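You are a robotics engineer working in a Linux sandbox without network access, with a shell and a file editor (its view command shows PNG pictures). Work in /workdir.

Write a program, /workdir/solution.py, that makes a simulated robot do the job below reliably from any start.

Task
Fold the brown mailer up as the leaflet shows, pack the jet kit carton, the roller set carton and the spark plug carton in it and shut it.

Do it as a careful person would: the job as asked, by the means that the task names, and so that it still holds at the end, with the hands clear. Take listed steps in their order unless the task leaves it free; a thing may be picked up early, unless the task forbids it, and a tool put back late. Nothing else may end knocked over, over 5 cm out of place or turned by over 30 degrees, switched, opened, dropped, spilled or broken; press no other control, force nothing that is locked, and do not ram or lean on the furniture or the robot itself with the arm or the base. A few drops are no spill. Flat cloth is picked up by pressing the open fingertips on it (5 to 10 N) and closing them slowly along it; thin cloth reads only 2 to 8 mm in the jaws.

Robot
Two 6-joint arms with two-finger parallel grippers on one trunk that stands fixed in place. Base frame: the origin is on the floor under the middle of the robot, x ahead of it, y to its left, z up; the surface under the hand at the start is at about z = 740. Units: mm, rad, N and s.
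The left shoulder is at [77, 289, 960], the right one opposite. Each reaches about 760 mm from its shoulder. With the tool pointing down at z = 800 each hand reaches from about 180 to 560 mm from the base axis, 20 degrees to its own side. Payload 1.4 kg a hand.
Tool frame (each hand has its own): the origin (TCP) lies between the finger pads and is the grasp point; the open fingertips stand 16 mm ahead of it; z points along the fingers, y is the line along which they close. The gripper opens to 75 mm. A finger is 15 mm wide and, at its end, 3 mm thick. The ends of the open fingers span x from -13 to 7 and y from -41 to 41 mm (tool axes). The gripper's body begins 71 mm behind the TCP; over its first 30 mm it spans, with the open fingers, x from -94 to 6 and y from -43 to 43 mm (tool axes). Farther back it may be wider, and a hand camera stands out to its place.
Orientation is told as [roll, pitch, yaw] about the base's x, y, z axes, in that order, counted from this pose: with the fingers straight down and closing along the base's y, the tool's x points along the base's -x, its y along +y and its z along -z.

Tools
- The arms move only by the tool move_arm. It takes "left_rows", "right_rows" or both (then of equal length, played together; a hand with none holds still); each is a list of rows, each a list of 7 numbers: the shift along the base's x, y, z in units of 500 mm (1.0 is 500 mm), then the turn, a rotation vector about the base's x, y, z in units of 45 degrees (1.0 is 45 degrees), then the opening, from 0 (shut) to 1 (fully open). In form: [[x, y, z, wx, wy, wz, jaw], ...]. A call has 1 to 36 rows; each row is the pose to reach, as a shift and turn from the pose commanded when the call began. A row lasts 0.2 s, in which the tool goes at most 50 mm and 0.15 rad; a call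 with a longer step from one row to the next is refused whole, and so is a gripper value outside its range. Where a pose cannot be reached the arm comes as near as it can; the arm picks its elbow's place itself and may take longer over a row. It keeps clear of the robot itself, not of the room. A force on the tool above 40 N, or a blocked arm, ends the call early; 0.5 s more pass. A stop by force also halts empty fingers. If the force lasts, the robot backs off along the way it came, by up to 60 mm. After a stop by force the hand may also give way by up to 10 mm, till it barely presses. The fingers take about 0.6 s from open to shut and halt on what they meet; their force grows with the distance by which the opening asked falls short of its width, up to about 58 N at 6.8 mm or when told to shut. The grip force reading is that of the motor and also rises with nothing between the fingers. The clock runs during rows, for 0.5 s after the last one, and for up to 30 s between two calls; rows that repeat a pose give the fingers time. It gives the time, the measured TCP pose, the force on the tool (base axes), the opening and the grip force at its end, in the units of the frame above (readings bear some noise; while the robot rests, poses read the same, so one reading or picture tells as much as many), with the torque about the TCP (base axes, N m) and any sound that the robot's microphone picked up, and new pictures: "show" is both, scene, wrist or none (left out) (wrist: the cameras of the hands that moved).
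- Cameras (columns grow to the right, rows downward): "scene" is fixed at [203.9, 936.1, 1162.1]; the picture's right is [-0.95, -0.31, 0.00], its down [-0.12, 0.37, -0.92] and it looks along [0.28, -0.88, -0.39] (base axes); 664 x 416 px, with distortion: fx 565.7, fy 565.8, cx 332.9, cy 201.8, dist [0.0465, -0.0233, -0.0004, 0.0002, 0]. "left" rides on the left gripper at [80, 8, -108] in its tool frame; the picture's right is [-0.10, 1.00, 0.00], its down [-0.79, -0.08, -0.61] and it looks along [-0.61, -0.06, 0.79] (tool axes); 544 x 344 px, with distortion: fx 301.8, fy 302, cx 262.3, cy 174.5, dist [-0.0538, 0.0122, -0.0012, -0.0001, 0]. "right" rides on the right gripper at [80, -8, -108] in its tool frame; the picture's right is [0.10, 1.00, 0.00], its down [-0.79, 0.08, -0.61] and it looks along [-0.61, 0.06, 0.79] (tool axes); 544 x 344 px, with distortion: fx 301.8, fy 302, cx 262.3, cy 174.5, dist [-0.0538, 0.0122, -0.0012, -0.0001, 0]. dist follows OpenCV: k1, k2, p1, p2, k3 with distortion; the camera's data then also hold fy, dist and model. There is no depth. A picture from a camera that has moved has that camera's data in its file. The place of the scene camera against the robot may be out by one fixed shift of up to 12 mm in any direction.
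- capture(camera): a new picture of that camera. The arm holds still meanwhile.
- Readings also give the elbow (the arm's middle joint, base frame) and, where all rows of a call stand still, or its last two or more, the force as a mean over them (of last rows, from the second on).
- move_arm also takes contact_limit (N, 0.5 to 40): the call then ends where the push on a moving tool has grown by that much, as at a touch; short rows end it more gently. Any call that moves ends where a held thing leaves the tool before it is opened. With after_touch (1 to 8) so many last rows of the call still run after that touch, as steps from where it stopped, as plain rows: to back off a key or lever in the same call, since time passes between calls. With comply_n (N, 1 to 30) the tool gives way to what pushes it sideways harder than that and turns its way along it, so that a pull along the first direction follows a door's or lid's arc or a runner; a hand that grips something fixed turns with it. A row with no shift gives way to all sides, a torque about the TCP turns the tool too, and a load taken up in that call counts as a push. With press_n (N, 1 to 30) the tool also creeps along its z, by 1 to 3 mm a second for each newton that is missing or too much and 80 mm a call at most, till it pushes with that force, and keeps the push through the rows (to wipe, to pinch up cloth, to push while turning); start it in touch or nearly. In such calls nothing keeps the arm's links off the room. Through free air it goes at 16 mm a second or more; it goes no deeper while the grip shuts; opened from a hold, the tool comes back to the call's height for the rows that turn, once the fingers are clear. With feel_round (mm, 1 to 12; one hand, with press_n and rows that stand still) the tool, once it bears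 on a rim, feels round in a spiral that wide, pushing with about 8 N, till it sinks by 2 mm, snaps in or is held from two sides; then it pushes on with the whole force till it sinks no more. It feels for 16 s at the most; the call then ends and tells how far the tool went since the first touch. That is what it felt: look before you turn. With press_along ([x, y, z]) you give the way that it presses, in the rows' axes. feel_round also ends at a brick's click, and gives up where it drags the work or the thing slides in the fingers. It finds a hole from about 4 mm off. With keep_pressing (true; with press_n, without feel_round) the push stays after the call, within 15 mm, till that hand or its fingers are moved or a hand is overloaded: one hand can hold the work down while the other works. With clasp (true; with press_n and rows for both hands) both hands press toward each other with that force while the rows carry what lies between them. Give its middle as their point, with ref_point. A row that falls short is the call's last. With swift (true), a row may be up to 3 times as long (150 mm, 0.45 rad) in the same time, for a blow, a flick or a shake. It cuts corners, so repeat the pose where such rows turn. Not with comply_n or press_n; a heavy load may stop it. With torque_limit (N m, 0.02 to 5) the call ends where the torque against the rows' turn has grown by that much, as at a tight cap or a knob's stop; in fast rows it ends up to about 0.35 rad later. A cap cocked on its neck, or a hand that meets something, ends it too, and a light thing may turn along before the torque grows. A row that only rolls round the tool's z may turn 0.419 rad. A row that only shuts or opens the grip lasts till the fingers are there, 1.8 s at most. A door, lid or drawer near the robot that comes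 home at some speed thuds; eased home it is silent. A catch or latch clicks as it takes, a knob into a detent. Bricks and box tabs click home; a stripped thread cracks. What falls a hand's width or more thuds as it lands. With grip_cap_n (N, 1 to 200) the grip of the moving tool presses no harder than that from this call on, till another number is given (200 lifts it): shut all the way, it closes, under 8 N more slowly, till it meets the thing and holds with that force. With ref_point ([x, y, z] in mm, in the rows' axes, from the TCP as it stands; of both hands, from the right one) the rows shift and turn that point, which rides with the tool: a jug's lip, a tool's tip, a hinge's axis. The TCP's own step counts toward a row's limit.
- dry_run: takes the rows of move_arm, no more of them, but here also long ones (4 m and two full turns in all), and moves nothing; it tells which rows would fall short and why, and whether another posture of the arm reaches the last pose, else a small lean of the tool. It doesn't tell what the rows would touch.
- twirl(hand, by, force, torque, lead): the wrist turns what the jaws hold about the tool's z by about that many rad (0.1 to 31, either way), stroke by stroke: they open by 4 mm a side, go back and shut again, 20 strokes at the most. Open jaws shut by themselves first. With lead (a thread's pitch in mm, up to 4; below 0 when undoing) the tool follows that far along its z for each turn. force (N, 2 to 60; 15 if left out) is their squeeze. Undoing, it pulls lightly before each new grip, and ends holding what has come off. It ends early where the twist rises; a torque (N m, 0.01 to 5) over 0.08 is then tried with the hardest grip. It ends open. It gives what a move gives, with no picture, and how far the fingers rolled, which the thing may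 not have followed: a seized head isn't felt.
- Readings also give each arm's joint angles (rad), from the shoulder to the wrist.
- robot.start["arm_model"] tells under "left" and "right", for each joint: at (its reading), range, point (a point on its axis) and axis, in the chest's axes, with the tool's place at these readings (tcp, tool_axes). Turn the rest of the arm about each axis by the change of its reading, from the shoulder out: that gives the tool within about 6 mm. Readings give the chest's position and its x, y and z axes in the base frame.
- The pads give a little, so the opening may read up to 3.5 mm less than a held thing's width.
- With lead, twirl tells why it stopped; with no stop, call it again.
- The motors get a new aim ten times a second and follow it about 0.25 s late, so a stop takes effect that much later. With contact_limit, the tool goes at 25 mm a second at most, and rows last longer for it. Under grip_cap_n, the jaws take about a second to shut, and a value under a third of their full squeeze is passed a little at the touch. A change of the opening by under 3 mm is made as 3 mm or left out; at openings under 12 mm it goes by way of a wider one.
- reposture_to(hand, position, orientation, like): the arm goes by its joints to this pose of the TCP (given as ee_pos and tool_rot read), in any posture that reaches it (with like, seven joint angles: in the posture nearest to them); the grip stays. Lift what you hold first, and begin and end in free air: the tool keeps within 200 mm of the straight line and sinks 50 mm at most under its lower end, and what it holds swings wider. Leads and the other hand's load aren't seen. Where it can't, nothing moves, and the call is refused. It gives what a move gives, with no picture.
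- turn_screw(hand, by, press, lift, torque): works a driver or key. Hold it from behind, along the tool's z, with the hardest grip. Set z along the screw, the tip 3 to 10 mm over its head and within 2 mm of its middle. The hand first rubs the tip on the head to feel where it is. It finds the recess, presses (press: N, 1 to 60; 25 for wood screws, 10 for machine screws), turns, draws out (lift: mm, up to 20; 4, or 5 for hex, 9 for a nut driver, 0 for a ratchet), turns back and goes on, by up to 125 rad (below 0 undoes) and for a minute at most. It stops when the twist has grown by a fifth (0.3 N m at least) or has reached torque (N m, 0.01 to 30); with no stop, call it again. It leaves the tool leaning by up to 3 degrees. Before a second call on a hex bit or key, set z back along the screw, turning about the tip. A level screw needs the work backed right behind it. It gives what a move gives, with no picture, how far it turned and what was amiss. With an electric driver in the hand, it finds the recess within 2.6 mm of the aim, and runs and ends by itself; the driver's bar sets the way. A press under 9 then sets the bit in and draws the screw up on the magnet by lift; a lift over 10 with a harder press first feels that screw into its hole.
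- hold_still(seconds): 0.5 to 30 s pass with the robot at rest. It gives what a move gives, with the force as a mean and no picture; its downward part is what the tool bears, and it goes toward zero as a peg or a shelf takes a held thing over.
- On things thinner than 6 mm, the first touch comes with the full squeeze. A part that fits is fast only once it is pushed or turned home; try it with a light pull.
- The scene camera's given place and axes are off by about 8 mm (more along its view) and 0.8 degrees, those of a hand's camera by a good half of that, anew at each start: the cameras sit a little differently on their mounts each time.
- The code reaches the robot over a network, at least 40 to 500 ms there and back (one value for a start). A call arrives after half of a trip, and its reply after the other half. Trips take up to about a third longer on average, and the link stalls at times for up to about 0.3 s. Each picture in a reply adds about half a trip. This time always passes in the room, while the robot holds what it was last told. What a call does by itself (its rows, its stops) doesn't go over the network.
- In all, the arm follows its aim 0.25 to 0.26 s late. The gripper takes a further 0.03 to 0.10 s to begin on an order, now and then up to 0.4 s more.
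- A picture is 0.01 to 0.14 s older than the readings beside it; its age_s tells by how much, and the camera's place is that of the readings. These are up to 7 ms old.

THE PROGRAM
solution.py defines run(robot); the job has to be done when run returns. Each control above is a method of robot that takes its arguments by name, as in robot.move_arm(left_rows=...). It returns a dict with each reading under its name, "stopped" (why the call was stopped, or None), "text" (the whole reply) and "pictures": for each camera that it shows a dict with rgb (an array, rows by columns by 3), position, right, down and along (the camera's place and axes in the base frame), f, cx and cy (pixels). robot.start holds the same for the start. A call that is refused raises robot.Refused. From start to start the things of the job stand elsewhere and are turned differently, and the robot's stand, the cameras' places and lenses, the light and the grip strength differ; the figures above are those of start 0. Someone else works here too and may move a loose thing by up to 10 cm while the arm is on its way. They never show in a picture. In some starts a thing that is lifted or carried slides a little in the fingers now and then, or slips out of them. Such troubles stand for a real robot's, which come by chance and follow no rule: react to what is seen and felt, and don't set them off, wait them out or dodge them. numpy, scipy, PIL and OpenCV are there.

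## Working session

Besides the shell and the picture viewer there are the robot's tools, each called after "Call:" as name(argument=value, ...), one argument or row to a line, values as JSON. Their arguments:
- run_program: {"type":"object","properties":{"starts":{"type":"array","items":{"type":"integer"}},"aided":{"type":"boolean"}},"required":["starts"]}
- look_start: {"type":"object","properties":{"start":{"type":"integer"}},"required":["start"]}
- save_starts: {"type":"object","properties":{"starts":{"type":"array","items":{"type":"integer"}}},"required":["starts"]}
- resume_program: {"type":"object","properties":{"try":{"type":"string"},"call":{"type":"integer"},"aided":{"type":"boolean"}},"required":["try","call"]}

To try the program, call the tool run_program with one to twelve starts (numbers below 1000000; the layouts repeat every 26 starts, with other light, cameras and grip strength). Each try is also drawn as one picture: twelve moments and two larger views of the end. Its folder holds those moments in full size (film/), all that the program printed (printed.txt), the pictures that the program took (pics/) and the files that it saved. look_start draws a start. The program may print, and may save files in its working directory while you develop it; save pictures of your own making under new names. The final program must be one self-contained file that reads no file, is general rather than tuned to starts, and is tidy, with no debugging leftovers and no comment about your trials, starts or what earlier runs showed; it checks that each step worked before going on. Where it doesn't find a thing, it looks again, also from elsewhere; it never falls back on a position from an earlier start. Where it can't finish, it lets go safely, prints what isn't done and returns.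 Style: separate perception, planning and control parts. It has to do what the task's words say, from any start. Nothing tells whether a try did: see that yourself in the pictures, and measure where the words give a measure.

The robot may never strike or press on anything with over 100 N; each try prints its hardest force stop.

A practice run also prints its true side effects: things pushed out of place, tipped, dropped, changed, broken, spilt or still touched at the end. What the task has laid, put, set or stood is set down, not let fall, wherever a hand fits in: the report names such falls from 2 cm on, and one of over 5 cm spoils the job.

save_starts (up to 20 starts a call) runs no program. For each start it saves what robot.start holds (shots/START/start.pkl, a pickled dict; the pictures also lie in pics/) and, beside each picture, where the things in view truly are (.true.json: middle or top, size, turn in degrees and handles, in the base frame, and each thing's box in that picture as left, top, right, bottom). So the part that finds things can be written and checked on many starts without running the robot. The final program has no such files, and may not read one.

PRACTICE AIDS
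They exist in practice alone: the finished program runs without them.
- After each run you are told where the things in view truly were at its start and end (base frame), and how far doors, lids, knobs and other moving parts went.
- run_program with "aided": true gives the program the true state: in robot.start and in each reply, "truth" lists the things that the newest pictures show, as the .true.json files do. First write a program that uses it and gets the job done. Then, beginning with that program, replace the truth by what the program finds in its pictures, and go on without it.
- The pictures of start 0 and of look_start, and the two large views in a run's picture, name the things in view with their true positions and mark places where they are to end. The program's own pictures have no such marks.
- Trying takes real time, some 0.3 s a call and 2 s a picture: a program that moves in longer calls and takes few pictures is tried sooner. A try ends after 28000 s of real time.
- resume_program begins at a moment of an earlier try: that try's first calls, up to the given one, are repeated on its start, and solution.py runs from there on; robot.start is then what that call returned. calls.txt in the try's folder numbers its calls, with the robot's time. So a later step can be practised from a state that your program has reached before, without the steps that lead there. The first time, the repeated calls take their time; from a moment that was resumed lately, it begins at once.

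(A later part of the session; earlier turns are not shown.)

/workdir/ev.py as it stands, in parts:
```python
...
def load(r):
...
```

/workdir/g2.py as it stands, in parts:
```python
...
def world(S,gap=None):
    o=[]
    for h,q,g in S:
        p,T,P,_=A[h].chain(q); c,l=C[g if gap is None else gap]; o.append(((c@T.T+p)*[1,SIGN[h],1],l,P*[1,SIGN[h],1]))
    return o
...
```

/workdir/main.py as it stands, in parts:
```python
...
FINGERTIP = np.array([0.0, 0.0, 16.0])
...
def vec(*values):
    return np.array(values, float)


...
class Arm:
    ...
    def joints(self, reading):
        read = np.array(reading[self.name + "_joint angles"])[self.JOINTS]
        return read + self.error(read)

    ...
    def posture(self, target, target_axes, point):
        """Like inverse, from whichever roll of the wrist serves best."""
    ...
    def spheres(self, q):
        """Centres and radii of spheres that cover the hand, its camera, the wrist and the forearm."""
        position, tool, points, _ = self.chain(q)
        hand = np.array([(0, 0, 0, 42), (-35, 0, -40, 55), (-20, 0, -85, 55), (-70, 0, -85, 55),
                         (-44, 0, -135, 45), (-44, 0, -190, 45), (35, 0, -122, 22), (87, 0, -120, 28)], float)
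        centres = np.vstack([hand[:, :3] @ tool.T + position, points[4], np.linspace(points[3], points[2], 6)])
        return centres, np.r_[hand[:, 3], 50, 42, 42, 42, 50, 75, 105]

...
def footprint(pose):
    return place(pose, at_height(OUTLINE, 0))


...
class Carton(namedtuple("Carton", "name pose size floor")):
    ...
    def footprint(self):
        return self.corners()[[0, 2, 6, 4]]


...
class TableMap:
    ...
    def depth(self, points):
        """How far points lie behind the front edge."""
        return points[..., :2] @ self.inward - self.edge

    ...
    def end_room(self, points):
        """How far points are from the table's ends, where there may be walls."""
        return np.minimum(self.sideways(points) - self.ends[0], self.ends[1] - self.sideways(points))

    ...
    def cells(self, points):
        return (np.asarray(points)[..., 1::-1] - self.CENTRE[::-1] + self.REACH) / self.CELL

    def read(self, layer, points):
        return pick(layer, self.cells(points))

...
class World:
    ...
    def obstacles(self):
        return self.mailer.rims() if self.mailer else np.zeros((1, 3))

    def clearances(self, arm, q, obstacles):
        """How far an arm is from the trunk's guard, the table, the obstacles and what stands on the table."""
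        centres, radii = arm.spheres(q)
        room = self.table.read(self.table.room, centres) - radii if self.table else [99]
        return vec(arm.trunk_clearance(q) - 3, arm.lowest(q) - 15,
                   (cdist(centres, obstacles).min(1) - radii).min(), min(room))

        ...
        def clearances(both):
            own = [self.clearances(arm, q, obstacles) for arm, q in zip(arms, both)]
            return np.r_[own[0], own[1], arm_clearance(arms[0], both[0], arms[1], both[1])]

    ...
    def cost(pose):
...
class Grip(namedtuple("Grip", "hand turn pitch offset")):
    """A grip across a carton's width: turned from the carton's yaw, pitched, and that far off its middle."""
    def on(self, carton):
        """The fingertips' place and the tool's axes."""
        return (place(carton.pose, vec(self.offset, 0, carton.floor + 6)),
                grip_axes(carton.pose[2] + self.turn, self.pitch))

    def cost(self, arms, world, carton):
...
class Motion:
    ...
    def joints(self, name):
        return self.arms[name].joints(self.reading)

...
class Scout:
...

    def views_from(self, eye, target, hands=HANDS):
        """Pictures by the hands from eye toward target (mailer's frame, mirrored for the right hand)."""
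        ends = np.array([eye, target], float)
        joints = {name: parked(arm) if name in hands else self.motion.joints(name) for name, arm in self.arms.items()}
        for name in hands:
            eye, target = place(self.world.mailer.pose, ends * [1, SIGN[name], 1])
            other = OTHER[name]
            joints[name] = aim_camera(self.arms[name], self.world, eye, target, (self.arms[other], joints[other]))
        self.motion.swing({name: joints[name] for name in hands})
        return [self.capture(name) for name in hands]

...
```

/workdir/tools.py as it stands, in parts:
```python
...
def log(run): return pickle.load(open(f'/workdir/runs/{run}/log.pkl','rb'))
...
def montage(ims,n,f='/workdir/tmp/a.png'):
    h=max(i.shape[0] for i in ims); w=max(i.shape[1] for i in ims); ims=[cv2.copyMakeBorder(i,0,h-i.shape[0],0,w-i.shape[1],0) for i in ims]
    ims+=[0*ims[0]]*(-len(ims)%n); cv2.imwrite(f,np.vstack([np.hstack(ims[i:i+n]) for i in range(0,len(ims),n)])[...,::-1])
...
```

```bash
cd /workdir && cat src/60_*.py src/20_*.py
```

```text
# ======================================================================================================
# Control
# ======================================================================================================

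class Way(namedtuple("Way", "at axes gap push", defaults=[(0.0, 0.0, 0.0)])):
    """A pose of a hand's working point, the gap of its jaws and the force that it is to exert."""

    def shifted(self, *shift):
        return self._replace(at=vec(*shift) + self.at)

    def backed(self, distance):
        return self.shifted(*-distance * self.axes[:, 2])

    def opened(self, gap):
        return self._replace(gap=gap)

    def pushing(self, *force):
        return self._replace(push=vec(*force))

    def relaxed(self):
        return self.pushing(0, 0, 0)


class Hand:
    """What one arm was last told."""

    def __init__(self, arm, reading):
        self.arm = arm
        self.point = FINGERTIP
        self.commanded = arm.read_pose(reading)
        self.aim = arm.joints(reading)
        self.goal = self.way_at(self.aim, min(reading[arm.name + "_opening"], FULL_GAP))
        self.last_row = (self.aim, self.goal.gap)

    def way_at(self, q, gap):
        position, tool = self.arm.forward(q)
        return Way(position + tool @ self.point, tool, gap, np.zeros(3))

    def use(self, point):
        self.goal = self.goal._replace(at=self.goal.at + self.goal.axes @ (point - self.point))
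        self.point = point

    def follow(self, ways, step):
        """Joint aims along straight lines; the soft joints are wound up to give the push."""
        rows = []
        q = self.aim
        for way in ways:
            last, self.goal = self.goal, way
            shift, turn, gain = way.at - last.at, rotvec(way.axes @ last.axes.T), way.push - last.push
            lengths = np.linalg.norm([shift / step, turn / 0.12, gain / 3.0], axis=1)
            count = max(1, int(np.ceil(lengths.max())))
            for share in np.arange(1, count + 1) / count:
                at = last.at + share * shift
                q, _ = self.arm.inverse(at, rot(share * turn) @ last.axes, self.point, q)
                _, _, points, axes = self.arm.chain(q)
                windup = np.cross(axes, at - points) @ (last.push + share * gain) / Arm.STIFFNESS
                rows.append((q + windup, way.gap))
        self.aim = q
        return rows

    def swing(self, path, gap):
        """Joint aims along a path of joint angles."""
        self.aim, self.goal = path[-1], self.way_at(path[-1], gap)
        return [(q, gap) for q in path]

    def resynchronise(self, reading):
        position, tool = self.arm.read_pose(reading)
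        astray = (np.linalg.norm(position - self.commanded[0]) > 7
                  or np.linalg.norm(rotvec(tool @ self.commanded[1].T)) > 0.035)
        if astray:
            self.commanded = position, tool
        return astray

    def fall_short(self, reading, distance):
        """Takes the commanded pose back toward the measured one."""
        (position, tool), (told, told_tool) = self.arm.read_pose(reading), self.commanded
        share = min(1.0, (distance + 1) / (np.linalg.norm(position - told) + 1))
        self.commanded = told + share * (position - told), rot(share * rotvec(tool @ told_tool.T)) @ told_tool

    def command(self, row):
        return (*self.arm.nominal.forward(self.arm.readings(row[0])), row[1])


class Motion:
    """Moves the true fingertips of both hands."""

    def __init__(self, robot, world):
        self.robot, self.world = robot, world
        self.reading = robot.start
        self.arms = {name: Arm(robot.start, name) for name in HANDS}
        self.hands = {name: Hand(self.arms[name], robot.start) for name in HANDS}
        self.sounds = ""
        self.carrying = False

    def joints(self, name):
        return self.arms[name].joints(self.reading)

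    def opening(self, name):
        return self.reading[name + "_opening"]

    def where(self, name):
        return self.hands[name].way_at(self.joints(name), self.opening(name))

    def capture(self, camera):
        self.reading = {**self.reading, **self.robot.capture(camera=camera)}
        return self.reading

    def move(self, ways, step=35.0, **options):
        self.play({name: self.hands[name].follow(ways[name], step) for name in ways if ways[name]}, **options)

    def swing(self, joints, gaps=None, **options):
        """Moves through free air, and corrects the commanded pose if the hand shows it to be wrong."""
        for _ in range(2):
            start = np.array([hand.aim for hand in self.hands.values()])
            end = np.array([joints.get(name, q) for name, q in zip(HANDS, start)])
            stops = [start, self.world.route(list(self.arms.values()), start, end), end]
            path = np.concatenate([np.linspace(a, b, 2 + int(np.abs(b - a).max() / 0.09))[1:]
                                   for a, b in zip(stops, stops[1:])])
            self.play({name: self.hands[name].swing(path[:, HANDS.index(name)], gaps[name] if gaps else FULL_GAP)
                       for name in joints}, **options)
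            if not [name for name in joints if self.hands[name].resynchronise(self.reading)]:
                return

    def reach(self, ways, **options):
        self.swing({name: self.arms[name].posture(way.at, way.axes, self.hands[name].point)[0]
                    for name, way in ways.items()}, {name: way.gap for name, way in ways.items()}, **options)

    def lag(self, name):
        return self.hands[name].goal.at - self.where(name).at

    def sweep(self, paths, stride=3, limit=6.0, tolerance=np.inf):
        """Follows paths against a resistance, adding force up to a limit for as long as a fingertip lags."""
        extra = dict.fromkeys(paths, np.zeros(3))
        for i in range(0, max(map(len, paths.values())), stride):
            for skipped in (0, -1, -1):
                self.move({name: [way.pushing(*(extra[name] + way.push)) for way in path[i:i + stride][skipped:]]
                           for name, path in paths.items()}, step=8)
                for name in paths:
                    wanted = extra[name] + 0.15 * self.lag(name)
                    extra[name] = unit(wanted) * min(limit, np.linalg.norm(wanted))
                lag = max(np.linalg.norm(self.lag(name)) for name in paths)
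                if lag < 5:
                    break
            if lag > tolerance:
                raise Trouble("something is in the finger's way")

    def pause(self, seconds):
        self.reading = self.robot.hold_still(seconds=seconds)

    def play(self, plans, **options):
        """Runs joint aims of one or both hands together.

        A call also ends where a fold gives way in the jaws or a row falls a little short.  The robot then
        forgets what it was told, so both hands are told again and the remaining rows follow."""
        queue = [{} for _ in range(max(map(len, plans.values())))]
        for name, rows in plans.items():
            hand = self.hands[name]
            hand.last_row = rows[-1]
            for i, entry in enumerate(queue):
                entry[name] = hand.command(rows[min(i, len(rows) - 1)])
        shortfalls = 0
        for _ in range(60):
            queue = self.subdivide(queue)
            done, short = self.send(queue[:36], options)
            queue = queue[done:]
            stop = self.reading["stopped"]
            shortfalls += short > 0
            if stop and (self.carrying or "left the tool" not in stop) or short > 40 or shortfalls > 12:
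                self.accept_pose()
                raise Trouble(stop or "a pose is out of reach")
            if stop:
                resting = {name: hand.command(hand.last_row) for name, hand in self.hands.items()}
                for name in resting.keys() - plans.keys():
                    self.send(self.subdivide([{name: resting[name]}]), {})
                queue = queue or [{name: resting[name] for name in plans}]
            if not queue:
                return
        raise Trouble("the arms keep stopping")

    def subdivide(self, queue):
        """Splits rows that are longer than the robot allows."""
        rows = []
        last = {name: self.hands[name].commanded for name in queue[0]}
        for row in queue:
            steps = {name: (row[name][0] - last[name][0], rotvec(row[name][1] @ last[name][1].T)) for name in row}
            count = 1 + int(max(max(np.linalg.norm(shift) / 48, np.linalg.norm(turn) / 0.145)
                                for shift, turn in steps.values()))
            for share in np.arange(1, count + 1) / count:
                rows.append({name: (last[name][0] + share * shift, rot(share * turn) @ last[name][1], row[name][2])
                             for name, (shift, turn) in steps.items()})
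            last = row
        return rows

    def send(self, rows, options):
        """One call of the robot; returns how many rows it ran and how far the last fell short."""
        arguments = dict(options)
        for name in rows[0]:
            position, tool = self.hands[name].commanded
            arguments[name + "_rows"] = [
                np.r_[(row[name][0] - position) / 500, rotvec(row[name][1] @ tool.T) / (np.pi / 4),
                      np.clip(row[name][2] / FULL_GAP, 0, 1)].tolist() for row in rows]
        try:
            self.reading = reading = self.robot.move_arm(**arguments)
        except self.robot.Refused as refusal:
            raise Trouble(str(refusal)) from refusal
        self.sounds += str(reading.get("heard") or "")
        shortfalls = {name: (int(row), float(miss)) for name, row, miss in re.findall(
            r"(left|right) hand out of reach.*?\(row (\d+).*?short by ([\d.]+)", reading["text"])}
        ends = [row for row, _ in shortfalls.values()] + re.findall(r"row (\d+)", reading["stopped"] or "")[:1]
        done = min([len(rows), *map(int, ends)])
        for name, hand in self.hands.items():
            if reading["stopped"]:
                hand.commanded = hand.arm.read_pose(reading)
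            elif name in rows[0]:
                hand.commanded = rows[done - 1][name][:2]
                if name in shortfalls:
                    hand.fall_short(reading, shortfalls[name][1])
        return done, max([0.0] + [miss + 0.1 for _, miss in shortfalls.values()])

    def accept_pose(self):
        """Takes the present pose of both hands as their goal."""
        for name, hand in self.hands.items():
            hand.aim = self.joints(name)
            hand.goal = hand.way_at(hand.aim, hand.goal.gap)
            hand.last_row = (hand.aim, hand.goal.gap)

    def lower(self, name, step, firmness):
        """Lowers a hand until it bears on something, and trails its goal by firmness, or is near the table."""
        hand = self.hands[name]
        while hand.goal.at[2] > TABLE + 8 and self.lag(name)[2] > -firmness:
            self.move({name: [hand.goal.shifted(0, 0, -step)]})

    def withdraw(self):
        """Sets down what is carried, lets go of everything and lifts the hands."""
        self.accept_pose()
        for name, hand in self.hands.items():
            hand.use(FINGERTIP)
            with suppress(Trouble):
                if hand.goal.gap == 0 and self.opening(name) > 15:
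                    self.lower(name, step=6, firmness=7)
                self.move({name: [self.where(name).opened(self.opening(name) + 16)] * 3}, grip_cap_n=200)
        for name, hand in self.hands.items():
            height = hand.goal.at[2] - TABLE
            clear = hand.goal.backed(35 if height < 90 else 70).shifted(0, 0, max(0, 100 - height))
            if height < 100 or self.world.clearances(hand.arm, hand.aim, self.world.obstacles())[2] < 15:
                with suppress(Trouble):
                    self.move({name: [clear]}, 15)

# ======================================================================================================
# Models
# ======================================================================================================

TRUNK, TRUNK_LEVEL = vec(161, 431, 36), 826  # half the size of the shoulders' slab with its margin; its height


class Arm:
    """Calibrated kinematics of one arm, in terms of its true joint angles."""

    JOINTS = [0, 1, 3, 4, 5, 6]
    STIFFNESS = vec(80, 80, 80, 10, 10, 10) * 1000  # N mm / rad
    USUAL_ERRORS = np.r_[np.zeros(6), 0, 0.7, 0.2, 0, 0, 0, 2, 0, -4, 0, -0.9, -0.005, 0.003, 0.135]  # see adjust
    TOLERANCES = np.repeat([5, 0.4, 0.6, 3.5, 2.5, 0.4, 0.003, 0.001, 0.02], [3, 3, 3, 3, 3, 2, 1, 1, 1])
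    MARGIN = vec(0.05, 0.05, 0.42, 0.05, 0.05, 0.05), 0.05  # the elbow stays short of straight

    def __init__(self, start, name):
        model = start["arm_model"][name]
        chest, axes = np.array(start["chest position"]), np.array(start["chest axes"])
        self.name = name
        self.home = np.array(model["at"])[self.JOINTS]
        self.range = np.array(model["range"])[self.JOINTS]
        self.points = np.array(model["point"])[self.JOINTS] @ axes + chest
        self.axes = unit(np.array(model["axis"])[self.JOINTS] @ axes)
        self.tcp = np.array(model["tcp"]) @ axes + chest
        self.tool = rot(rotvec((np.array(model["tool_axes"]) @ axes).T))
        self.offset, self.drift, self.drift_limit, self.sag = np.zeros(6), np.zeros(3), 0.0, 0.0
        position, tool = self.read_pose(start)
        eye, eye_axes = nominal_camera(start["pictures"][name])
        self.mount = (tool.T @ (eye - position), tool.T @ eye_axes)
        self.nominal = copy.copy(self)
        self.adjust(0.0)

    def adjust(self, deviations):
        """Sets the errors of the camera's mount, the joints, the shoulder's mount and the links, in tolerances."""
        errors = self.USUAL_ERRORS + deviations * self.TOLERANCES
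        camera_shift, camera_turn, offset, shift, lean, (stretch, sag, limit) = np.split(errors, [3, 6, 12, 15, 17])
        nominal, lean = self.nominal, rot(np.radians([*lean, 0]))
        self.mount = (nominal.mount[0] + camera_shift, rot(np.radians(camera_turn)) @ nominal.mount[1])
        self.offset, self.sag = np.radians(offset), np.radians(sag)
        ahead = self.home * [0, 1, 1, 1, 1, 0]
        self.drift = nominal.forward(ahead)[0] - nominal.forward(ahead + self.offset)[0] + shift
        self.drift_limit = limit
        self.points = nominal.points[0] + (1 + stretch) * (nominal.points - nominal.points[0]) @ lean.T
        self.axes, self.tool = nominal.axes @ lean.T, lean @ nominal.tool
        self.tcp = self.points[5] + lean @ (nominal.tcp - nominal.points[5])

    def error(self, read):
        """What the true joint angles have over their readings.

        The readings tell the fingertips' place far better than their turn: on top of fixed offsets the
        joints drift, within a limit, so as to undo the shift that those offsets would cause."""
        position, _, points, axes = self.nominal.chain(read)
        jacobian = np.vstack([np.cross(axes, position - points).T, 200 * axes.T])
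        drift = np.linalg.solve(jacobian.T @ jacobian + np.eye(6), jacobian[:3].T @ self.drift)
        return self.offset + drift * min(1, self.drift_limit / (np.abs(drift).max() + 1e-9))

    def readings(self, q):
        """The joint angles that are read when the joints are truly at q."""
        read = q - self.offset
        for _ in range(3):
            read = q - self.error(read)
        return np.clip(read, self.range[:, 0] + 0.02, self.range[:, 1] - 0.02)

    def read_pose(self, reading):
        turn = Rotation.from_euler("xyz", reading[self.name + "_tool_rot"]).as_matrix()
        return np.array(reading[self.name + "_ee_pos"], float), turn @ DOWNWARD

    def joints(self, reading):
        read = np.array(reading[self.name + "_joint angles"])[self.JOINTS]
        return read + self.error(read)

    def limits(self):
        low, high = self.range.T + np.sort([self.offset, np.zeros(6)], 0)[::-1]
        return low + self.MARGIN[0], high - self.MARGIN[1]

    def chain(self, q):
        """TCP, tool axes, joint points and joint axes."""
        turn, shift = np.eye(3), np.zeros(3)
        points, axes = np.zeros((6, 3)), np.zeros((6, 3))
        for i in range(6):
            points[i], axes[i] = turn @ self.points[i] + shift, turn @ self.axes[i]
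            turn = turn @ rot(self.axes[i] * (q[i] - self.home[i]))
            shift = points[i] - turn @ self.points[i]
        hand = turn @ self.tcp + shift - points[4]
        droop = rot(self.sag * vec(-hand[1], hand[0], 0))
        return points[4] + droop @ hand, droop @ turn @ self.tool, points, axes

    def forward(self, q):
        return self.chain(q)[:2]

    def camera(self, q):
        position, tool = self.forward(q)
        return position + tool @ self.mount[0], tool @ self.mount[1]

    def inverse(self, target, target_axes, point, q):
        """Joints that put a tool point on the target, and the miss in mm plus degrees.

        The orientation gives way at the joints' limits, and the hand leans away where the trunk is near."""
        away = unit((target - np.clip(target, 25 - TRUNK, TRUNK - 25)) * [1, 1, 0])
        lean = 0.0
        for _ in range(5):
            q, miss = self.descend(target, rot(np.cross(UP, away) * np.radians(lean)) @ target_axes, point, q)
            lack = 5 - self.trunk_clearance(q)
            if lack < 0.5 or lean == 22:
                break
            lean = min(lean + lack / 2, 22)
        return q, miss + lean + 3 * max(lack - 0.5, 0)

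    def descend(self, target, target_axes, point, q):
        low, high = self.limits()
        q = np.clip(q, low, high)
        weight = 25.0
        for _ in range(40):
            position, tool, points, axes = self.chain(q)
            position = position + tool @ point
            error = np.r_[target - position, weight * rotvec(target_axes @ tool.T)]
            jacobian = np.vstack([np.cross(axes, position - points).T, weight * axes.T])
            for _ in range(4):
                step = np.linalg.solve(jacobian.T @ jacobian + 10 * np.eye(6), jacobian.T @ error)
                stuck = ((q <= low) & (step < 0)) | ((q >= high) & (step > 0))
                if not stuck.any():
                    break
                jacobian[:, stuck] = 0
            if np.abs(step).max() < 2e-4:
                break
            q = np.clip(q + step * min(1, 0.3 / np.abs(step).max()), low, high)
        return q, np.linalg.norm(error[:3]) + np.degrees(np.linalg.norm(error[3:]) / weight)

    def posture(self, target, target_axes, point):
        """Like inverse, from whichever roll of the wrist serves best."""
        reach = target - self.points[0]
        seed = self.home.copy()
        seed[0] += self.axes[0][2] * (np.arctan2(reach[1], reach[0])
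                                      - np.arctan2(*(self.tcp - self.points[0])[1::-1]))
        best = None
        for roll in (0.0, 1.6, -1.6):
            found = self.inverse(target, target_axes, point, np.r_[seed[:5], roll])
            if best is None or found[1] < best[1]:
                best = found
            if best[1] < 0.5:
                break
        return best

    def spheres(self, q):
        """Centres and radii of spheres that cover the hand, its camera, the wrist and the forearm."""
        position, tool, points, _ = self.chain(q)
        hand = np.array([(0, 0, 0, 42), (-35, 0, -40, 55), (-20, 0, -85, 55), (-70, 0, -85, 55),
                         (-44, 0, -135, 45), (-44, 0, -190, 45), (35, 0, -122, 22), (87, 0, -120, 28)], float)
        centres = np.vstack([hand[:, :3] @ tool.T + position, points[4], np.linspace(points[3], points[2], 6)])
        return centres, np.r_[hand[:, 3], 50, 42, 42, 42, 50, 75, 105]

    def trunk_clearance(self, q):
        """How far the hand is from where the robot would halt it to spare its trunk or upper arm."""
        position, tool, points, _ = self.nominal.chain(q - self.error(q - self.offset))
        centres = GUARDED[:, :3] @ tool.T + position
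        beyond = np.abs(centres - TRUNK_LEVEL * UP) - TRUNK
        trunk = np.linalg.norm(np.maximum(beyond, 0), axis=1) + np.minimum(beyond.max(1), 0)
        upper_arm = np.r_[np.linspace(points[1], points[2], 12), [points[0], points[0] - 35 * UP]]
        return (np.minimum(trunk, cdist(centres, upper_arm).min(1) - 47) - GUARDED[:, 3]).min()

    def lowest(self, q):
        centres, radii = self.spheres(q)
        return (centres[:, 2] - radii).min() - TABLE


def arm_clearance(arm, q, other, other_q):
    (a, radii_a), (b, radii_b) = arm.spheres(q), other.spheres(other_q)
    return (np.linalg.norm(a[:, None] - b, axis=2) - radii_a[:, None] - radii_b).min()


def cuboid(xs, ys, zs):
    return np.array([(x, y, z) for x in xs for y in ys for z in zs], float)


WRIST_SHAPE = [cuboid((-78, -10), (-34, 34), (-101, -215)), cuboid((-10, 85), (-12, 12), (-117, -128)),
               cuboid((72, 102), (-22, 22), (-105, -136))]


def hand_shape(gap):
    """Convex pieces of a hand in its tool frame."""
    sections = [(0, -6, 3), (16, -20, 6), (28, -31, 10), (46, -50, 16), (66, -76, 26), (80, -94, 27)]
    pieces = [cuboid((-94, 6), (-43, 43), (-64, -101))]
    for side in (1, -1):
        cuts = [cuboid((back, 6), (side * gap / 2, side * (gap / 2 + thickness)), [16 - depth])
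                for depth, back, thickness in sections]
        pieces += [np.vstack(pair) for pair in zip(cuts, cuts[1:])]
    return pieces


# Points and radii of what the robot keeps off its body: the hand as if fully open, its camera and its wrist.
GUARDED = np.vstack([np.pad(np.unique(np.vstack(hand_shape(FULL_GAP)), axis=0), ((0, 0), (0, 1))),
                     list(product(range(-94, 7, 20), range(-64, 65, 16), [-64], [0])),
                     list(product(range(-94, 7, 20), (-43, -21, 0, 21, 43), [-101], [0])),
                     [(91, 0, -122, 16), (65, 0, -122, 10), (40, 0, -122, 10)],
                     [(-44, 0, z, 27) for z in range(-220, -110, 25)]])
```

```bash
cd /workdir && cat harness.py | head -120; cat t28.py
```

```text
"""dev wrapper: logging of calls, views and truth; aided measuring; resuming"""
import sys,pickle,time,traceback,resource,os,glob,copy
os.environ['OPENBLAS_NUM_THREADS']='1'
import numpy as np, main as M
np.set_printoptions(precision=1,suppress=True,linewidth=200)
SHORT={n:''.join(w[0] for w in n.split()) for n in M.PANELS}
def say(*a):
    with open('detail.txt','a') as f: print(*a,file=f)
M.print=say
class Spy:
    def __init__(s,robot):
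        s.robot=robot; s.start=robot.start; s.Refused=robot.Refused; s.calls=0; s.truth={}; s.last=robot.start; s.note(robot.start)
    def note(s,r):
        for t in r.get('truth') or []: s.truth[t['name'].replace('brown mailer ','').replace('lid wing','wing').replace(' flap','')]=dict(t,call=s.calls)
    def __getattr__(s,n):
        if n.startswith('__'): raise AttributeError(n)
        def f(**k):
            r=getattr(s.robot,n)(**k); s.calls+=1; s.note(r); s.last=r
            for l in r['text'].split('\n'):
                if n=='move_arm' and l and not l.startswith(('stops so far','left_','right_','chest','time','left joints','right joints')): say(' >',s.calls,where(),l.replace('approached as far as the arm can','')[:150])
            return r
        return f
def where():
    st=[f for f in traceback.extract_stack() if f.filename.endswith('main.py') and f.name not in('play','send','move','swing','reach','sweep','press','unpress')]
    return f'{st[-1].name}:{st[-1].lineno}' if st else ''
LOG=dict(moves=[]); OPT=dict(aided=False)
def patch(cls,name):
    def deco(f):
        old=getattr(cls,name,None); setattr(cls,name,lambda *a,**k:f(old,*a,**k))
    return deco
def slim(r): return {k:v for k,v in r.items() if k not in('pictures','text','truth','arm_model')}
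M.View.__getstate__=lambda s:{k:v for k,v in s.__dict__.items() if not(isinstance(v,np.ndarray) and v.size>1000)}
M.Motion.__getstate__=lambda s:{k:v for k,v in s.__dict__.items() if k not in('robot','reading')}
@patch(M.Motion,'play')
def _(old,s,plans,**k):
    try: old(s,plans,**k)
    finally: LOG['moves'].append(dict(call=s.robot.calls,at=where(),r=slim(s.reading),A={n:t['now'] for n,t in s.robot.truth.items() if 'now' in t and t['call']==s.robot.calls},things={n:t for n,t in s.robot.truth.items() if 'tilt' in t and t['call']==s.robot.calls},goal={h:tuple(s.hands[h].goal) for h in M.HANDS},true={h:tuple(s.where(h)) for h in M.HANDS}))
@patch(M.Scout,'capture')
def _(old,s,cam):
    v=old(s,cam); spy=s.motion.robot; pic=dict(spy.last['pictures'][cam]); pic['rgb']=M.cv2.imencode('.png',pic['rgb'])[1]; v.call=spy.calls
    with open('views.pkl','ab') as f: pickle.dump(dict(call=spy.calls,cam=cam,pic=pic,eye=v.eye,axes=v.axes,r=slim(v.reading),truth=dict(spy.truth),tag=OPT.get('step')),f)
    return v
def true_mailer(T):
    m=M.Mailer([*T['brown mailer']['centre'][:2],M.wrap(T['brown mailer']['yaw']+90)]); m.tilt=float(T['brown mailer']['tilt']); c=T['brown mailer']['call']
    for n in M.PANELS:
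        if n in T: m.angle[n]=T[n]['now']
    N=[n for n in M.PANELS if n in T and T[n]['call']>=c-3]
    def res(x):
        m.pose,m.tilt=x[:3],x[3]; F=m.frames()
        return np.concatenate([F[n][0]@M.vec(*pivot(n),1.5)+F[n][1]-T[n]['pivot'] for n in N]+[(x-x0)*[1,1,1,1]])
    x0=np.r_[m.pose,m.tilt]; res(M.least_squares(res,x0,loss='soft_l1').x); return m
def pivot(n):
    u,v=M.PANELS[n].pivot
    return {'front ear':-98.5,'back ear':98.5,'wing':192}.get(n.split(' ',1)[-1],u),v
def mapped(T,anchor):
    m=true_mailer(T); t,c=anchor; m.pose=np.r_[M.place(c,M.unplace(t,np.r_[m.pose[:2],740]))[:2],m.pose[2]+c[2]-t[2]]; return m
@patch(M.Scout,'calibrate')
def _(old,s,*a):
    r=old(s,*a); T=s.motion.robot.truth
    if T: s.anchor=(true_mailer(T).pose,s.world.mailer.pose.copy())
    say('cal',s.world.mailer.pose,s.anchor[0] if T else '',[len(x) for x in s.rounds],{h:len(f) for h,f in s.fingertips.items()}); return r
def brief(m): return '(%.0f %.0f %.1f t%.0f) '%(*m.pose,m.tilt)+' '.join('%s%.0f'%(SHORT[n],a) for n,a in m.angle.items() if abs(a)>1.5)
@patch(M.Scout,'measure')
def _(old,s,views,moved,*a,**k):
    T=s.motion.robot.truth; prior=copy.deepcopy(s.world.mailer); true=mapped(T,s.anchor) if T else None; r=True
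    try:
        if OPT['aided']: s.world.mailer=copy.deepcopy(true)
        else: r=old(s,views,moved,*a,**k)
    finally:
        LOG.setdefault('looks',[]).append(dict(calls=[v.call for v in views],prior=prior,moved=moved,true=true,got=copy.deepcopy(s.world.mailer),step=OPT.get('step')))
        say(' look',s.motion.robot.calls,'ag%.2f'%r,brief(s.world.mailer))
        if true and not OPT['aided']: say('   err',s.world.mailer.pose-true.pose,'t%.0f'%(s.world.mailer.tilt-true.tilt),*['%s%+.0f'%(SHORT[n],s.world.mailer.angle[n]-a) for n,a in true.angle.items() if abs(s.world.mailer.angle[n]-a)>3])
    return r
@patch(M.Packer,'pick_up')
def _(old,s,name,grip):
    try: old(s,name,grip)
    finally: say('grip',name,grip,s.motion.opening(grip.hand))
def drive(robot,aided=False,upto=99,resume=None,after=None,before=None):
    spy=Spy(robot); OPT['aided']=aided; first=0; job=None; i=0; name=''
    try:
        if resume:
            for f in glob.glob(f'/workdir/runs/{resume}*/states.pkl'):
                for st in pickle.load(open(f,'rb')):
                    if abs(st['time']-robot.start['time'])<1.5 and np.abs(np.array(st['pos'])-robot.start['left_ee_pos']).max()<1: found=st
            job=pickle.loads(found['job']); first=found['next']; spy.calls=found['call']; spy.truth={**found['truth'],**spy.truth}; job.motion.robot=spy; job.motion.reading=robot.start
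        else: job=M.Job(spy)
        states=[]; OPT['job']=job
        if before: before(job)
        for i,(name,step) in list(enumerate(job.steps()))[first:upto]:
            OPT['step']=name; say('#',i,name,'call',spy.calls,'t',spy.last.get('time')); job.attempt(name,step)
            LOG.update(arms=job.scout.arms,scene=job.scout.scene_camera,colours=job.scout.colours)
            states.append(dict(time=job.motion.reading['time'],pos=job.motion.reading['left_ee_pos'],call=spy.calls,next=i+1,truth=dict(spy.truth),job=pickle.dumps(job))); pickle.dump(states,open('states.pkl','wb'))
        if after: after(job)
        elif upto==99: job.scout.park()
        print('ALL DONE')
    except M.Trouble as e: print('TROUBLE',i,name,e); say(traceback.format_exc())
    except Exception: print('ERROR',i,name,traceback.format_exc()[-300:]); say(traceback.format_exc())
    if job: LOG.update(arms=job.scout.arms,scene=job.scout.scene_camera,colours=job.scout.colours)
    pickle.dump(LOG,open('log.pkl','wb'))
    print('t',spy.last.get('time'),'calls',spy.calls,'cpu',round(time.process_time()),'MB',resource.getrusage(0).ru_maxrss//1024)
"""rebuild table maps of logged runs; room at the pose that was used, and the target now"""
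from tools import *
import harness as H
from builtins import print
rim=at_height(border_samples(OUTLINE,8.0)[0],0); ims=[]
for run in sum([runs(p) for p in sys.argv[1:]],[]):
    try: S=pickle.load(open(f'runs/{run}/states.pkl','rb'))
    except Exception: continue
    if len(S)<3: continue
    j=[pickle.loads(S[k]['job']) for k in (0,1,2)]; s=j[0].scout
    V=[v.register(s.arms,s.scene_camera) for v in views(run) if 7<v.d['call']<=S[0]['call'] and v.camera!='scene']
    s.map_table(V); t=s.world.table; tgt=working_pose(t,j[0].world.cartons.values()); p=j[1].world.mailer.pose
    r=lambda p:t.read(t.room,place(p,rim)).min(); n=int(run.split('start')[1])
    print(run[:3],n,'L%d'%(n%26),tgt,'%.0f'%r(tgt),'| used',p,'%.0f'%r(p),'| start %.0f'%r(j[0].world.mailer.pose),'bw%.0f'%j[2].world.mailer.angle['back wall'])
    im=np.dstack([(t.support>0)*120+(t.room<=0)*130,(t.support>0)*120,(t.support>0)*120]).astype(np.uint8); K=3
    im=cv2.resize(im,None,fx=K,fy=K,interpolation=0)
    for q,c in ((j[0].world.mailer.pose,(255,255,0)),(p,(0,255,0)),(tgt,(0,200,255))): cv2.polylines(im,[np.round((t.cells(footprint(q))+.5)*K).astype(np.int32)],True,c)
    im=im[130*K:290*K,100*K:260*K].copy(); cv2.putText(im,run,(3,14),0,.5,(255,255,255)); ims.append(im)
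montage(ims[:6],3)
```

```bash
cd /workdir && cat src/25_*.py | sed -n 60,101p; sed -n 1,40p src/80_*.py
```

```text
        self.angle = dict.fromkeys(PANELS, 0.0)
        self.tilt = 0.0

    def locked(self, side):
        """Whether a side wall is rolled all the way in."""
        return sum(self.angle[f"{side} {part}"] for part in ("outer wall", "wall top", "inner wall")) > 235

    def frames(self):
        """Per panel, the turn and shift that take its flat coordinates to the base frame."""
        turn = rot_z(self.pose[2]) @ rot_y(self.tilt)
        frames = {"base": (turn, place(self.pose, REAR) - turn @ REAR)}
        for name, panel in list(PANELS.items())[1:]:
            pivot = vec(*panel.pivot, CARD / 2)
            fold = rot(vec(panel.outward[1], -panel.outward[0], 0) * np.radians(self.angle[name]))
            turn, shift = frames[panel.parent]
            frames[name] = (turn @ fold, shift + turn @ (pivot - fold @ pivot))
        return frames

    def rims(self):
        """Points all round each panel."""
        return np.vstack([at_height(RIMS[name], CARD / 2) @ turn.T + shift
                          for name, (turn, shift) in self.frames().items()])


CartonKind = namedtuple("CartonKind", "size hues saturation slot")
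CARTONS = {"jet kit": CartonKind((70, 46, 17), (105, 175), 0.17, 1),
           "roller set": CartonKind((62, 44, 19), (-160, -90), 0.22, -1),
           "spark plug": CartonKind((84, 24, 21), (63, 100), 0.27, 0)}


class Carton(namedtuple("Carton", "name pose size floor")):
    """A carton whose first side runs along the pose's yaw, on a floor that high above the table."""

    def corners(self):
        length, width, height = self.size
        return place(self.pose, cuboid((-length / 2, length / 2), (-width / 2, width / 2),
                                       (self.floor, self.floor + height)))

    def footprint(self):
        return self.corners()[[0, 2, 6, 4]]


FRONT, RIGHT = vec(-1, 0, 0), vec(0, -1, 0)


def flap_axes(outward, yaw, lean, pitch=0.0):
    """Tool axes with the wrist leaning outward, and by pitch toward the hand's camera."""
    return rot(np.cross(UP, outward) * np.radians(lean)) @ rot_z(yaw) @ DOWNWARD @ rot_y(-pitch)


def on_flap(pivot, outward, radius, angle, behind=0.0):
    """A point on a flap that hinges on the table, the way along the flap, and the way in which it folds."""
    along, folding = outward * cosd(angle) + UP * sind(angle), UP * cosd(angle) - outward * sind(angle)
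    return vec(*pivot, CARD / 2) + radius * along - behind * folding, along, folding


class Skill:
    """What all skills share: the robot's motion, what has been seen, and ways to hold the mailer."""

    def __init__(self, motion, scout):
        self.motion, self.scout, self.world = motion, scout, motion.world

    @property
    def angle(self):
        return self.world.mailer.angle

    def near_side(self):
        return "left" if self.world.mailer.pose[1] > 0 else "right"

    def stance(self, worker):
        return Stance(self.motion, self.world.mailer.pose, worker)

    @staticmethod
    def press(stance, spot, force):
        stance.move(hold=[spot.shifted(0, 0, 25)])
        stance.move(hold=[spot, spot.pushing(0, 0, -force)], step=6)

    @staticmethod
    def unpress(stance, spot):
        stance.move(hold=[spot])
        stance.move(hold=[spot.shifted(0, 0, 30), spot.shifted(0, 10, 120)])

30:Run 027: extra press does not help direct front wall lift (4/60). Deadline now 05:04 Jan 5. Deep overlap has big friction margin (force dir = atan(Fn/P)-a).
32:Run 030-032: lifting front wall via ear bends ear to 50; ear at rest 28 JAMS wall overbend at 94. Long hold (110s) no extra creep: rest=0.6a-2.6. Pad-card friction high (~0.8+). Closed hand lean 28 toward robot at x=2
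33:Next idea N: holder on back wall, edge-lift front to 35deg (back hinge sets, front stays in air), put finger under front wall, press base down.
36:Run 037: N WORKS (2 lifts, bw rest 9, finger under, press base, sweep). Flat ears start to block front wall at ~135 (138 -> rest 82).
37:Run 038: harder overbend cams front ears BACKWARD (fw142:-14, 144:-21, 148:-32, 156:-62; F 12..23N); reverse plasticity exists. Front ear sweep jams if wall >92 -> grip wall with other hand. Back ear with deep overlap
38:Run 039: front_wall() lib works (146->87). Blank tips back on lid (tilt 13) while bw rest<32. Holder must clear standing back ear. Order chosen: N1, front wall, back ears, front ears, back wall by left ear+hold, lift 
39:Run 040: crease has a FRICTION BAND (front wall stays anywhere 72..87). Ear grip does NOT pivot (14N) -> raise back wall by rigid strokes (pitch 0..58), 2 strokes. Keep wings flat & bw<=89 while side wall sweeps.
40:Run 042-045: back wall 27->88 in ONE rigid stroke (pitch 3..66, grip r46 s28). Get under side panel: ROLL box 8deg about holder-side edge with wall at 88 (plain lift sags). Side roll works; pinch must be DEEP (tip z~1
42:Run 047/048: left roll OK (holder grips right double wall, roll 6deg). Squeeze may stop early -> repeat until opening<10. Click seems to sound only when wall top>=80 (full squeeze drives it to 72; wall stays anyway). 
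```

```bash
cd /workdir && cat > t31.py <<'E'
"""grip options for a carton beside a wall"""
from tools import *
import harness as H
from builtins import print
run=sys.argv[1]
S=pickle.load(open(f'runs/{run}/states.pkl','rb')); j=pickle.loads(S[-1]['job']); w=j.world; t=w.table; arms=j.motion.arms
L=pickle.load(open(f'runs/{run}/log.pkl','rb'))
c=w.cartons['spark plug']; print('was',c.pose,'ends',t.ends,t.inward)
last=None
for m in L['moves']:
    th=m['things'].get('spark plug carton')
    if th and th['centre']!=last: print(m['call'],m['at'],th['centre'],th['yaw']); last=th['centre']
c=c._replace(pose=vec(290,-462,167))
for turn,pitch,off in product((180,0),(30,15,45,0,55,-15),(0,)):
    g=Grip('right',turn,pitch,off); a=arms['right']; at,ax=g.on(c); q,miss=a.posture(at,ax,FINGERTIP)
    print(turn,pitch,off,'cost %.1f miss %.1f'%(g.cost(arms,w,c),miss),w.clearances(a,q,w.obstacles()),np.round(q,2))
K=3; im=np.dstack([(t.support>0)*120+(t.room<=0)*130,(t.support>0)*120,(t.support>0)*120]).astype(np.uint8); im=cv2.resize(im,None,fx=K,fy=K,interpolation=0)
cv2.polylines(im,[np.round((t.cells(c.footprint())+.5)*K).astype(np.int32)],True,(255,255,0))
for m in L['moves']:
    if m['call'] in (465,466):
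        q=arms['right'].joints(m['r']); ce,r=arms['right'].spheres(q); print(m['call'],np.round(q,2),'\n',t.end_room(ce)-r, '\n', ce[-7:])
        for p,rr in zip(ce,r): cv2.circle(im,tuple(np.round((t.cells(p)+.5)*K).astype(int).tolist()),int(rr/5*K),(0,255,0))
montage([im[60*K:300*K,40*K:280*K]],1)
E
python3 t31.py 071_start235; grep -n "def montage" -A8 tools.py
```

```text
was [ 336.9 -389.   162.7] ends [-509.   686.3] [1. 0.]
4 park:1588 [317.0, -219.0, 750.0] -152.0
67 pick_up:2113 [317.0, -220.0, 751.0] -152.0
68 carrying:2124 [315.0, -220.0, 779.0] -152.0
69 set_aside:2145 [334.0, -390.0, 783.0] 162.0
70 set_aside:2146 [335.0, -390.0, 751.0] 162.0
71 set_aside:2148 [335.0, -391.0, 750.0] 162.0
438 pick_up:2102 [329.0, -400.0, 750.0] 163.0
440 pick_up:2112 [290.0, -462.0, 750.0] 167.0
180 30 0 cost 48.1 miss 21.2 [  2.9 -35.2 281.1 -46.2] [-0.6  0.5  2.3  0.3  1.5 -0.4]
180 15 0 cost 28.8 miss 6.2 [  3.1 -35.2 277.3 -40. ] [-0.6  0.4  2.3  0.3  1.5 -0.4]
180 45 0 cost 113.8 miss 81.8 [-18.4 -36.3 284.  -31.4] [-0.7  0.3  2.5 -0.   1.4 -0.4]
180 0 0 cost 20.4 miss 0.0 [ 27.7 -35.  275.8 -42.8] [-0.6  0.6  2.1  0.5  1.6 -0.3]
180 55 0 cost 144.9 miss 93.1 [-22.2 -37.6 287.6 -23.8] [-0.8  0.3  2.7 -0.3  1.3 -0.4]
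180 -15 0 cost 22.9 miss 0.0 [ 70.5 -35.5 277.5 -51.1] [-0.5  0.8  1.8  0.8  1.6 -0.3]
0 30 0 cost 97.7 miss 45.0 [  50.6  -36.1  284.6 -104.2] [-0.8  0.7  2.   0.9  1.5  1.9]
0 15 0 cost 88.2 miss 38.9 [ 28.3 -35.6 294.8 -98.4] [-0.9  0.5  2.2  0.6  1.4  1.9]
0 45 0 cost 107.3 miss 50.9 [  77.   -37.3  274.3 -110.5] [-0.7  0.8  1.7  1.1  1.6  1.9]
0 0 0 cost 77.6 miss 33.0 [ 10.2 -35.8 303.8 -85.1] [-1.   0.5  2.4  0.4  1.3  1.9]
0 55 0 cost 112.1 miss 54.7 [  94.1  -38.4  267.4 -110.1] [-0.7  0.9  1.6  1.3  1.7  1.9]
0 -15 0 cost 82.1 miss 36.2 [  0.8 -36.3 311.9 -78.8] [-1.   0.5  2.5  0.2  1.2  1.9]
465 [-0.5  0.3  2.   0.9  1.6 -0.3] 
 [28.2 11.  12.6  6.8 19.7 19.5 51.9 51.9 -3.  23.2 43.8 64.3 76.8 72.3 62.9] 
 [[ 383.  -455.4 1043. ]
 [ 345.1 -437.8 1115.2]
 [ 303.5 -418.  1134.9]
 [ 261.8 -398.2 1154.7]
 [ 220.2 -378.4 1174.4]
 [ 178.5 -358.6 1194.2]
 [ 136.9 -338.8 1213.9]]
466 [-0.4  0.3  1.9  0.9  1.5 -0.3] 
 [32.5 14.9 15.7 10.1 22.  21.  54.1 53.9 -0.9 24.8 45.2 65.6 77.9 73.3 63.7] 
 [[ 383.5 -453.3 1045.2]
 [ 346.1 -436.2 1117.7]
 [ 304.2 -416.5 1137. ]
 [ 262.3 -396.9 1156.3]
 [ 220.3 -377.2 1175.5]
 [ 178.4 -357.6 1194.8]
 [ 136.4 -338.  1214.1]]
16:def montage(ims,n,f='/workdir/tmp/a.png'):
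17-    h=max(i.shape[0] for i in ims); w=max(i.shape[1] for i in ims); ims=[cv2.copyMakeBorder(i,0,h-i.shape[0],0,w-i.shape[1],0) for i in ims]
18-    ims+=[0*ims[0]]*(-len(ims)%n); cv2.imwrite(f,np.vstack([np.hstack(ims[i:i+n]) for i in range(0,len(ims),n)])[...,::-1])
19-def calviews(run):
20-    L=log(run); return L,[v.register(L['arms'],L['scene']) for v in views(run)]
21-Arm.sag=0.0; Arm.drift=np.zeros(3); Arm.drift_limit=0.0
22-def recal(run):
23-    """scout of an old run with the present arm model"""
24-    s=pickle.loads(pickle.load(open(f'/workdir/runs/{run}/states.pkl','rb'))[1]['job']).scout; old=copy.deepcopy(s.arms); s.old=(old,s.round_poses[-1])
```

```bash
cd /workdir; for d in runs/06[4-7]_* runs/07[01]_*; do grep "^ look" $d/detail.txt 2>/dev/null | tail -1 | grep -o "bw[0-9]* l[0-9]*" ; done | sort | uniq -c; grep -h "^grip" runs/06[0-9]_*/detail.txt runs/07*/detail.txt | grep -o "pitch=[-0-9]*" | sort | uniq -c; sed -n 1,118p src/10_head.py | grep -n "^def \|^[A-Z]" | cut -c1-130; sed -n 40,100p src/80_*.py
```

```text
      1 bw2 l
      1 bw87 l
      2 bw90 l
      1 bw90 l2
      1 bw90 l80
      1 bw90 l82
      1 bw90 l84
      1 bw90 l87
      1 bw90 l88
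      3 bw90 l89
     15 bw90 l90
      6 bw90 l91
      4 bw90 l96
      9 bw90 l97
      9 pitch=-15
      8 pitch=0
      7 pitch=15
      3 pitch=25
    171 pitch=30
      2 pitch=35
      5 pitch=45
      4 pitch=55
3:Parts: models (arms, hands, mailer, cartons), perception, planning, control, skills, and the job.
4:Units are mm, N and degrees; joint angles are in rad.  The mailer's frame has its origin on the table
23:TABLE = 740.0
24:HANDS = ("left", "right")
25:CAMERAS = (*HANDS, "scene")
26:SIGN = {"left": 1, "right": -1}
27:OTHER = {"left": "right", "right": "left"}
28:UP = np.array([0.0, 0.0, 1.0])
29:DOWNWARD = np.diag([-1.0, 1.0, -1.0])
30:FULL_GAP = 75.0
31:FINGERTIP = np.array([0.0, 0.0, 16.0])
46:def sind(angle):
50:def cosd(angle):
54:def vec(*values):
58:def unit(v):
62:def wrap(angle, period=360.0):
66:def rot(rotation_vector):
70:def rotvec(matrix):
74:def rot_x(angle):
78:def rot_y(angle):
82:def rot_z(angle):
86:def hand_axes(yaw, lean_u=0.0, lean_v=0.0):
91:def place(pose, points):
96:def unplace(pose, points):
100:def at_height(points, z):
104:def border_samples(polygon, spacing, margin=2.0):

    def check_grip(self, name, part, layers=1):
        if abs(self.motion.opening(name) - layers * CARD) > 2.3:
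            raise Trouble(f"the {name} hand has missed the {part}")

    @contextmanager
    def held_down(self, stance):
        """Holds the box down by the outer edge of its side wall, out of the lid's way."""
        spot = Way(vec(-10, 103, 74), hand_axes(0, -15, 28), 6)
        stance.reach(hold=spot.shifted(-20, 40, 55))
        stance.move(hold=[spot.shifted(0, 0, 25), spot.shifted(0, 0, 7)], step=10)
        spot = spot.shifted(0, (spot.at - stance.tip(stance.holder))[1], 0)
        stance.move(hold=[spot, spot.pushing(0, -1.5, -15)], step=4)
        self.check_hold(stance)
        yield
        free = spot.shifted(0, 4, 0).opened(18)
        stance.move(hold=[spot, free, free])
        self.unpress(stance, free)

    def check_hold(self, stance):
        if np.linalg.norm(self.motion.lag(stance.holder)) > 11:
            raise Trouble("the holding hand has lost the box")

    def slide_box(self, name, end):
        """Slides the mailer to a pose with the hand that grips it."""
        if np.allclose(end, self.world.mailer.pose):
            return
        grip = self.stance(name).from_base(self.motion.hands[name].goal)
        self.motion.move({name: [Stance(self.motion, pose, name).to_base(grip.relaxed())
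                                 for pose in np.linspace(self.world.mailer.pose, end, 6)]}, step=8)
        self.world.mailer.pose = end
        self.stance(name).move([grip.relaxed(), grip])


class WallFolder(Skill):
    """Turns the flat blank into an open box."""

    LEVER_V = -72

    def slide_blank(self, target):
        """Drags the flat blank toward a pose with one fingertip of either hand."""
        motion, start = self.motion, self.world.mailer.pose
        for share in (1, 0.6, 0.3, 0.15):
            end = start + share * (target - start)
            spots = drag_spots(motion.arms, self.world, start, end)
            if spots:
                break
        else:
            raise Trouble("the blank lies out of reach")
        paths = {}
        for name, spot in spots.items():
            motion.hands[name].use(FINGERTIP)
            track = np.array([place(pose, spot) for pose in np.linspace(start, end, 9)])
            paths[name] = [Way(point, easy_axes(motion.arms[name], point), 0, 2.2 * heading - 5 * UP)
                           for point, heading in zip(track, unit(np.gradient(track, axis=0)))]
        firsts = {name: path[0].relaxed() for name, path in paths.items()}
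        motion.reach({name: way.shifted(0, 0, 60) for name, way in firsts.items()})
        motion.move({name: [way.shifted(0, 0, 10), way, way.pushing(0, 0, -5)] for name, way in firsts.items()}, 12)
        motion.sweep(paths)
        lasts = {name: motion.where(name).opened(0) for name in HANDS}
        motion.move({name: [way.pushing(0, 0, -5), way, way.shifted(0, 0, 80)] for name, way in lasts.items()})
```

```bash
cd /workdir && cat > t32.py <<'E'
"""how the other person moved cartons in logged runs; wall room of cartons"""
from tools import *
import harness as H, glob
from builtins import print
for f in sorted(glob.glob('runs/0[67]*/log.pkl')):
    try: L=pickle.load(open(f,'rb')); S=pickle.load(open(f.replace('log.pkl','states.pkl'),'rb')); t=pickle.loads(S[0]['job']).world.table
    except Exception as e: continue
    last={}
    for m in L['moves']:
        for n,th in m.get('things',{}).items():
            if 'carton' not in n: continue
            c=vec(*th['centre'])
            if n in last and m['at'].startswith(('pick_up','park','views_from','view_of','withdraw')) and np.linalg.norm(c-last[n])>25 and last[n][2]<755:
                print(f[5:18],n[:5],last[n][:2],c[:2],'%.0f'%np.linalg.norm(c-last[n]),'room %.0f -> %.0f'%(t.read(t.room,last[n]),t.read(t.room,c)),'depth %.0f'%t.depth(c))
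            last[n]=c
E
python3 t32.py
```

```text
061_start106/ spark [ 300. -173.] [ 301. -267.] 94 room 255 -> 270 depth 118
061_start120/ spark [ 366. -331.] [ 311. -348.] 58 room 262 -> 319 depth 99
066_start164/ rolle [ 492. -377.] [ 447. -391.] 47 room 77 -> 120 depth 259
066_start164/ rolle [ 447. -391.] [ 404. -403.] 45 room 120 -> 160 depth 217
067_start199/ jet k [361. 304.] [426. 320.] 67 room 286 -> 273 depth 266
067_start202/ jet k [330. 302.] [315. 333.] 34 room 268 -> 237 depth 142
069_start282/ jet k [353. 305.] [315. 306.] 38 room 260 -> 259 depth 158
070_start237/ jet k [444. 372.] [477. 346.] 42 room 178 -> 202 depth 250
070_start265/ jet k [588. 196.] [628. 197.] 40 room 168 -> 143 depth 95
070_start265/ jet k [628. 197.] [661. 198.] 33 room 143 -> 121 depth 120
071_start235/ spark [ 329. -400.] [ 290. -462.] 73 room 100 -> 43 depth 79
071_start238/ spark [ 356. -268.] [ 404. -270.] 48 room 221 -> 213 depth 164
```

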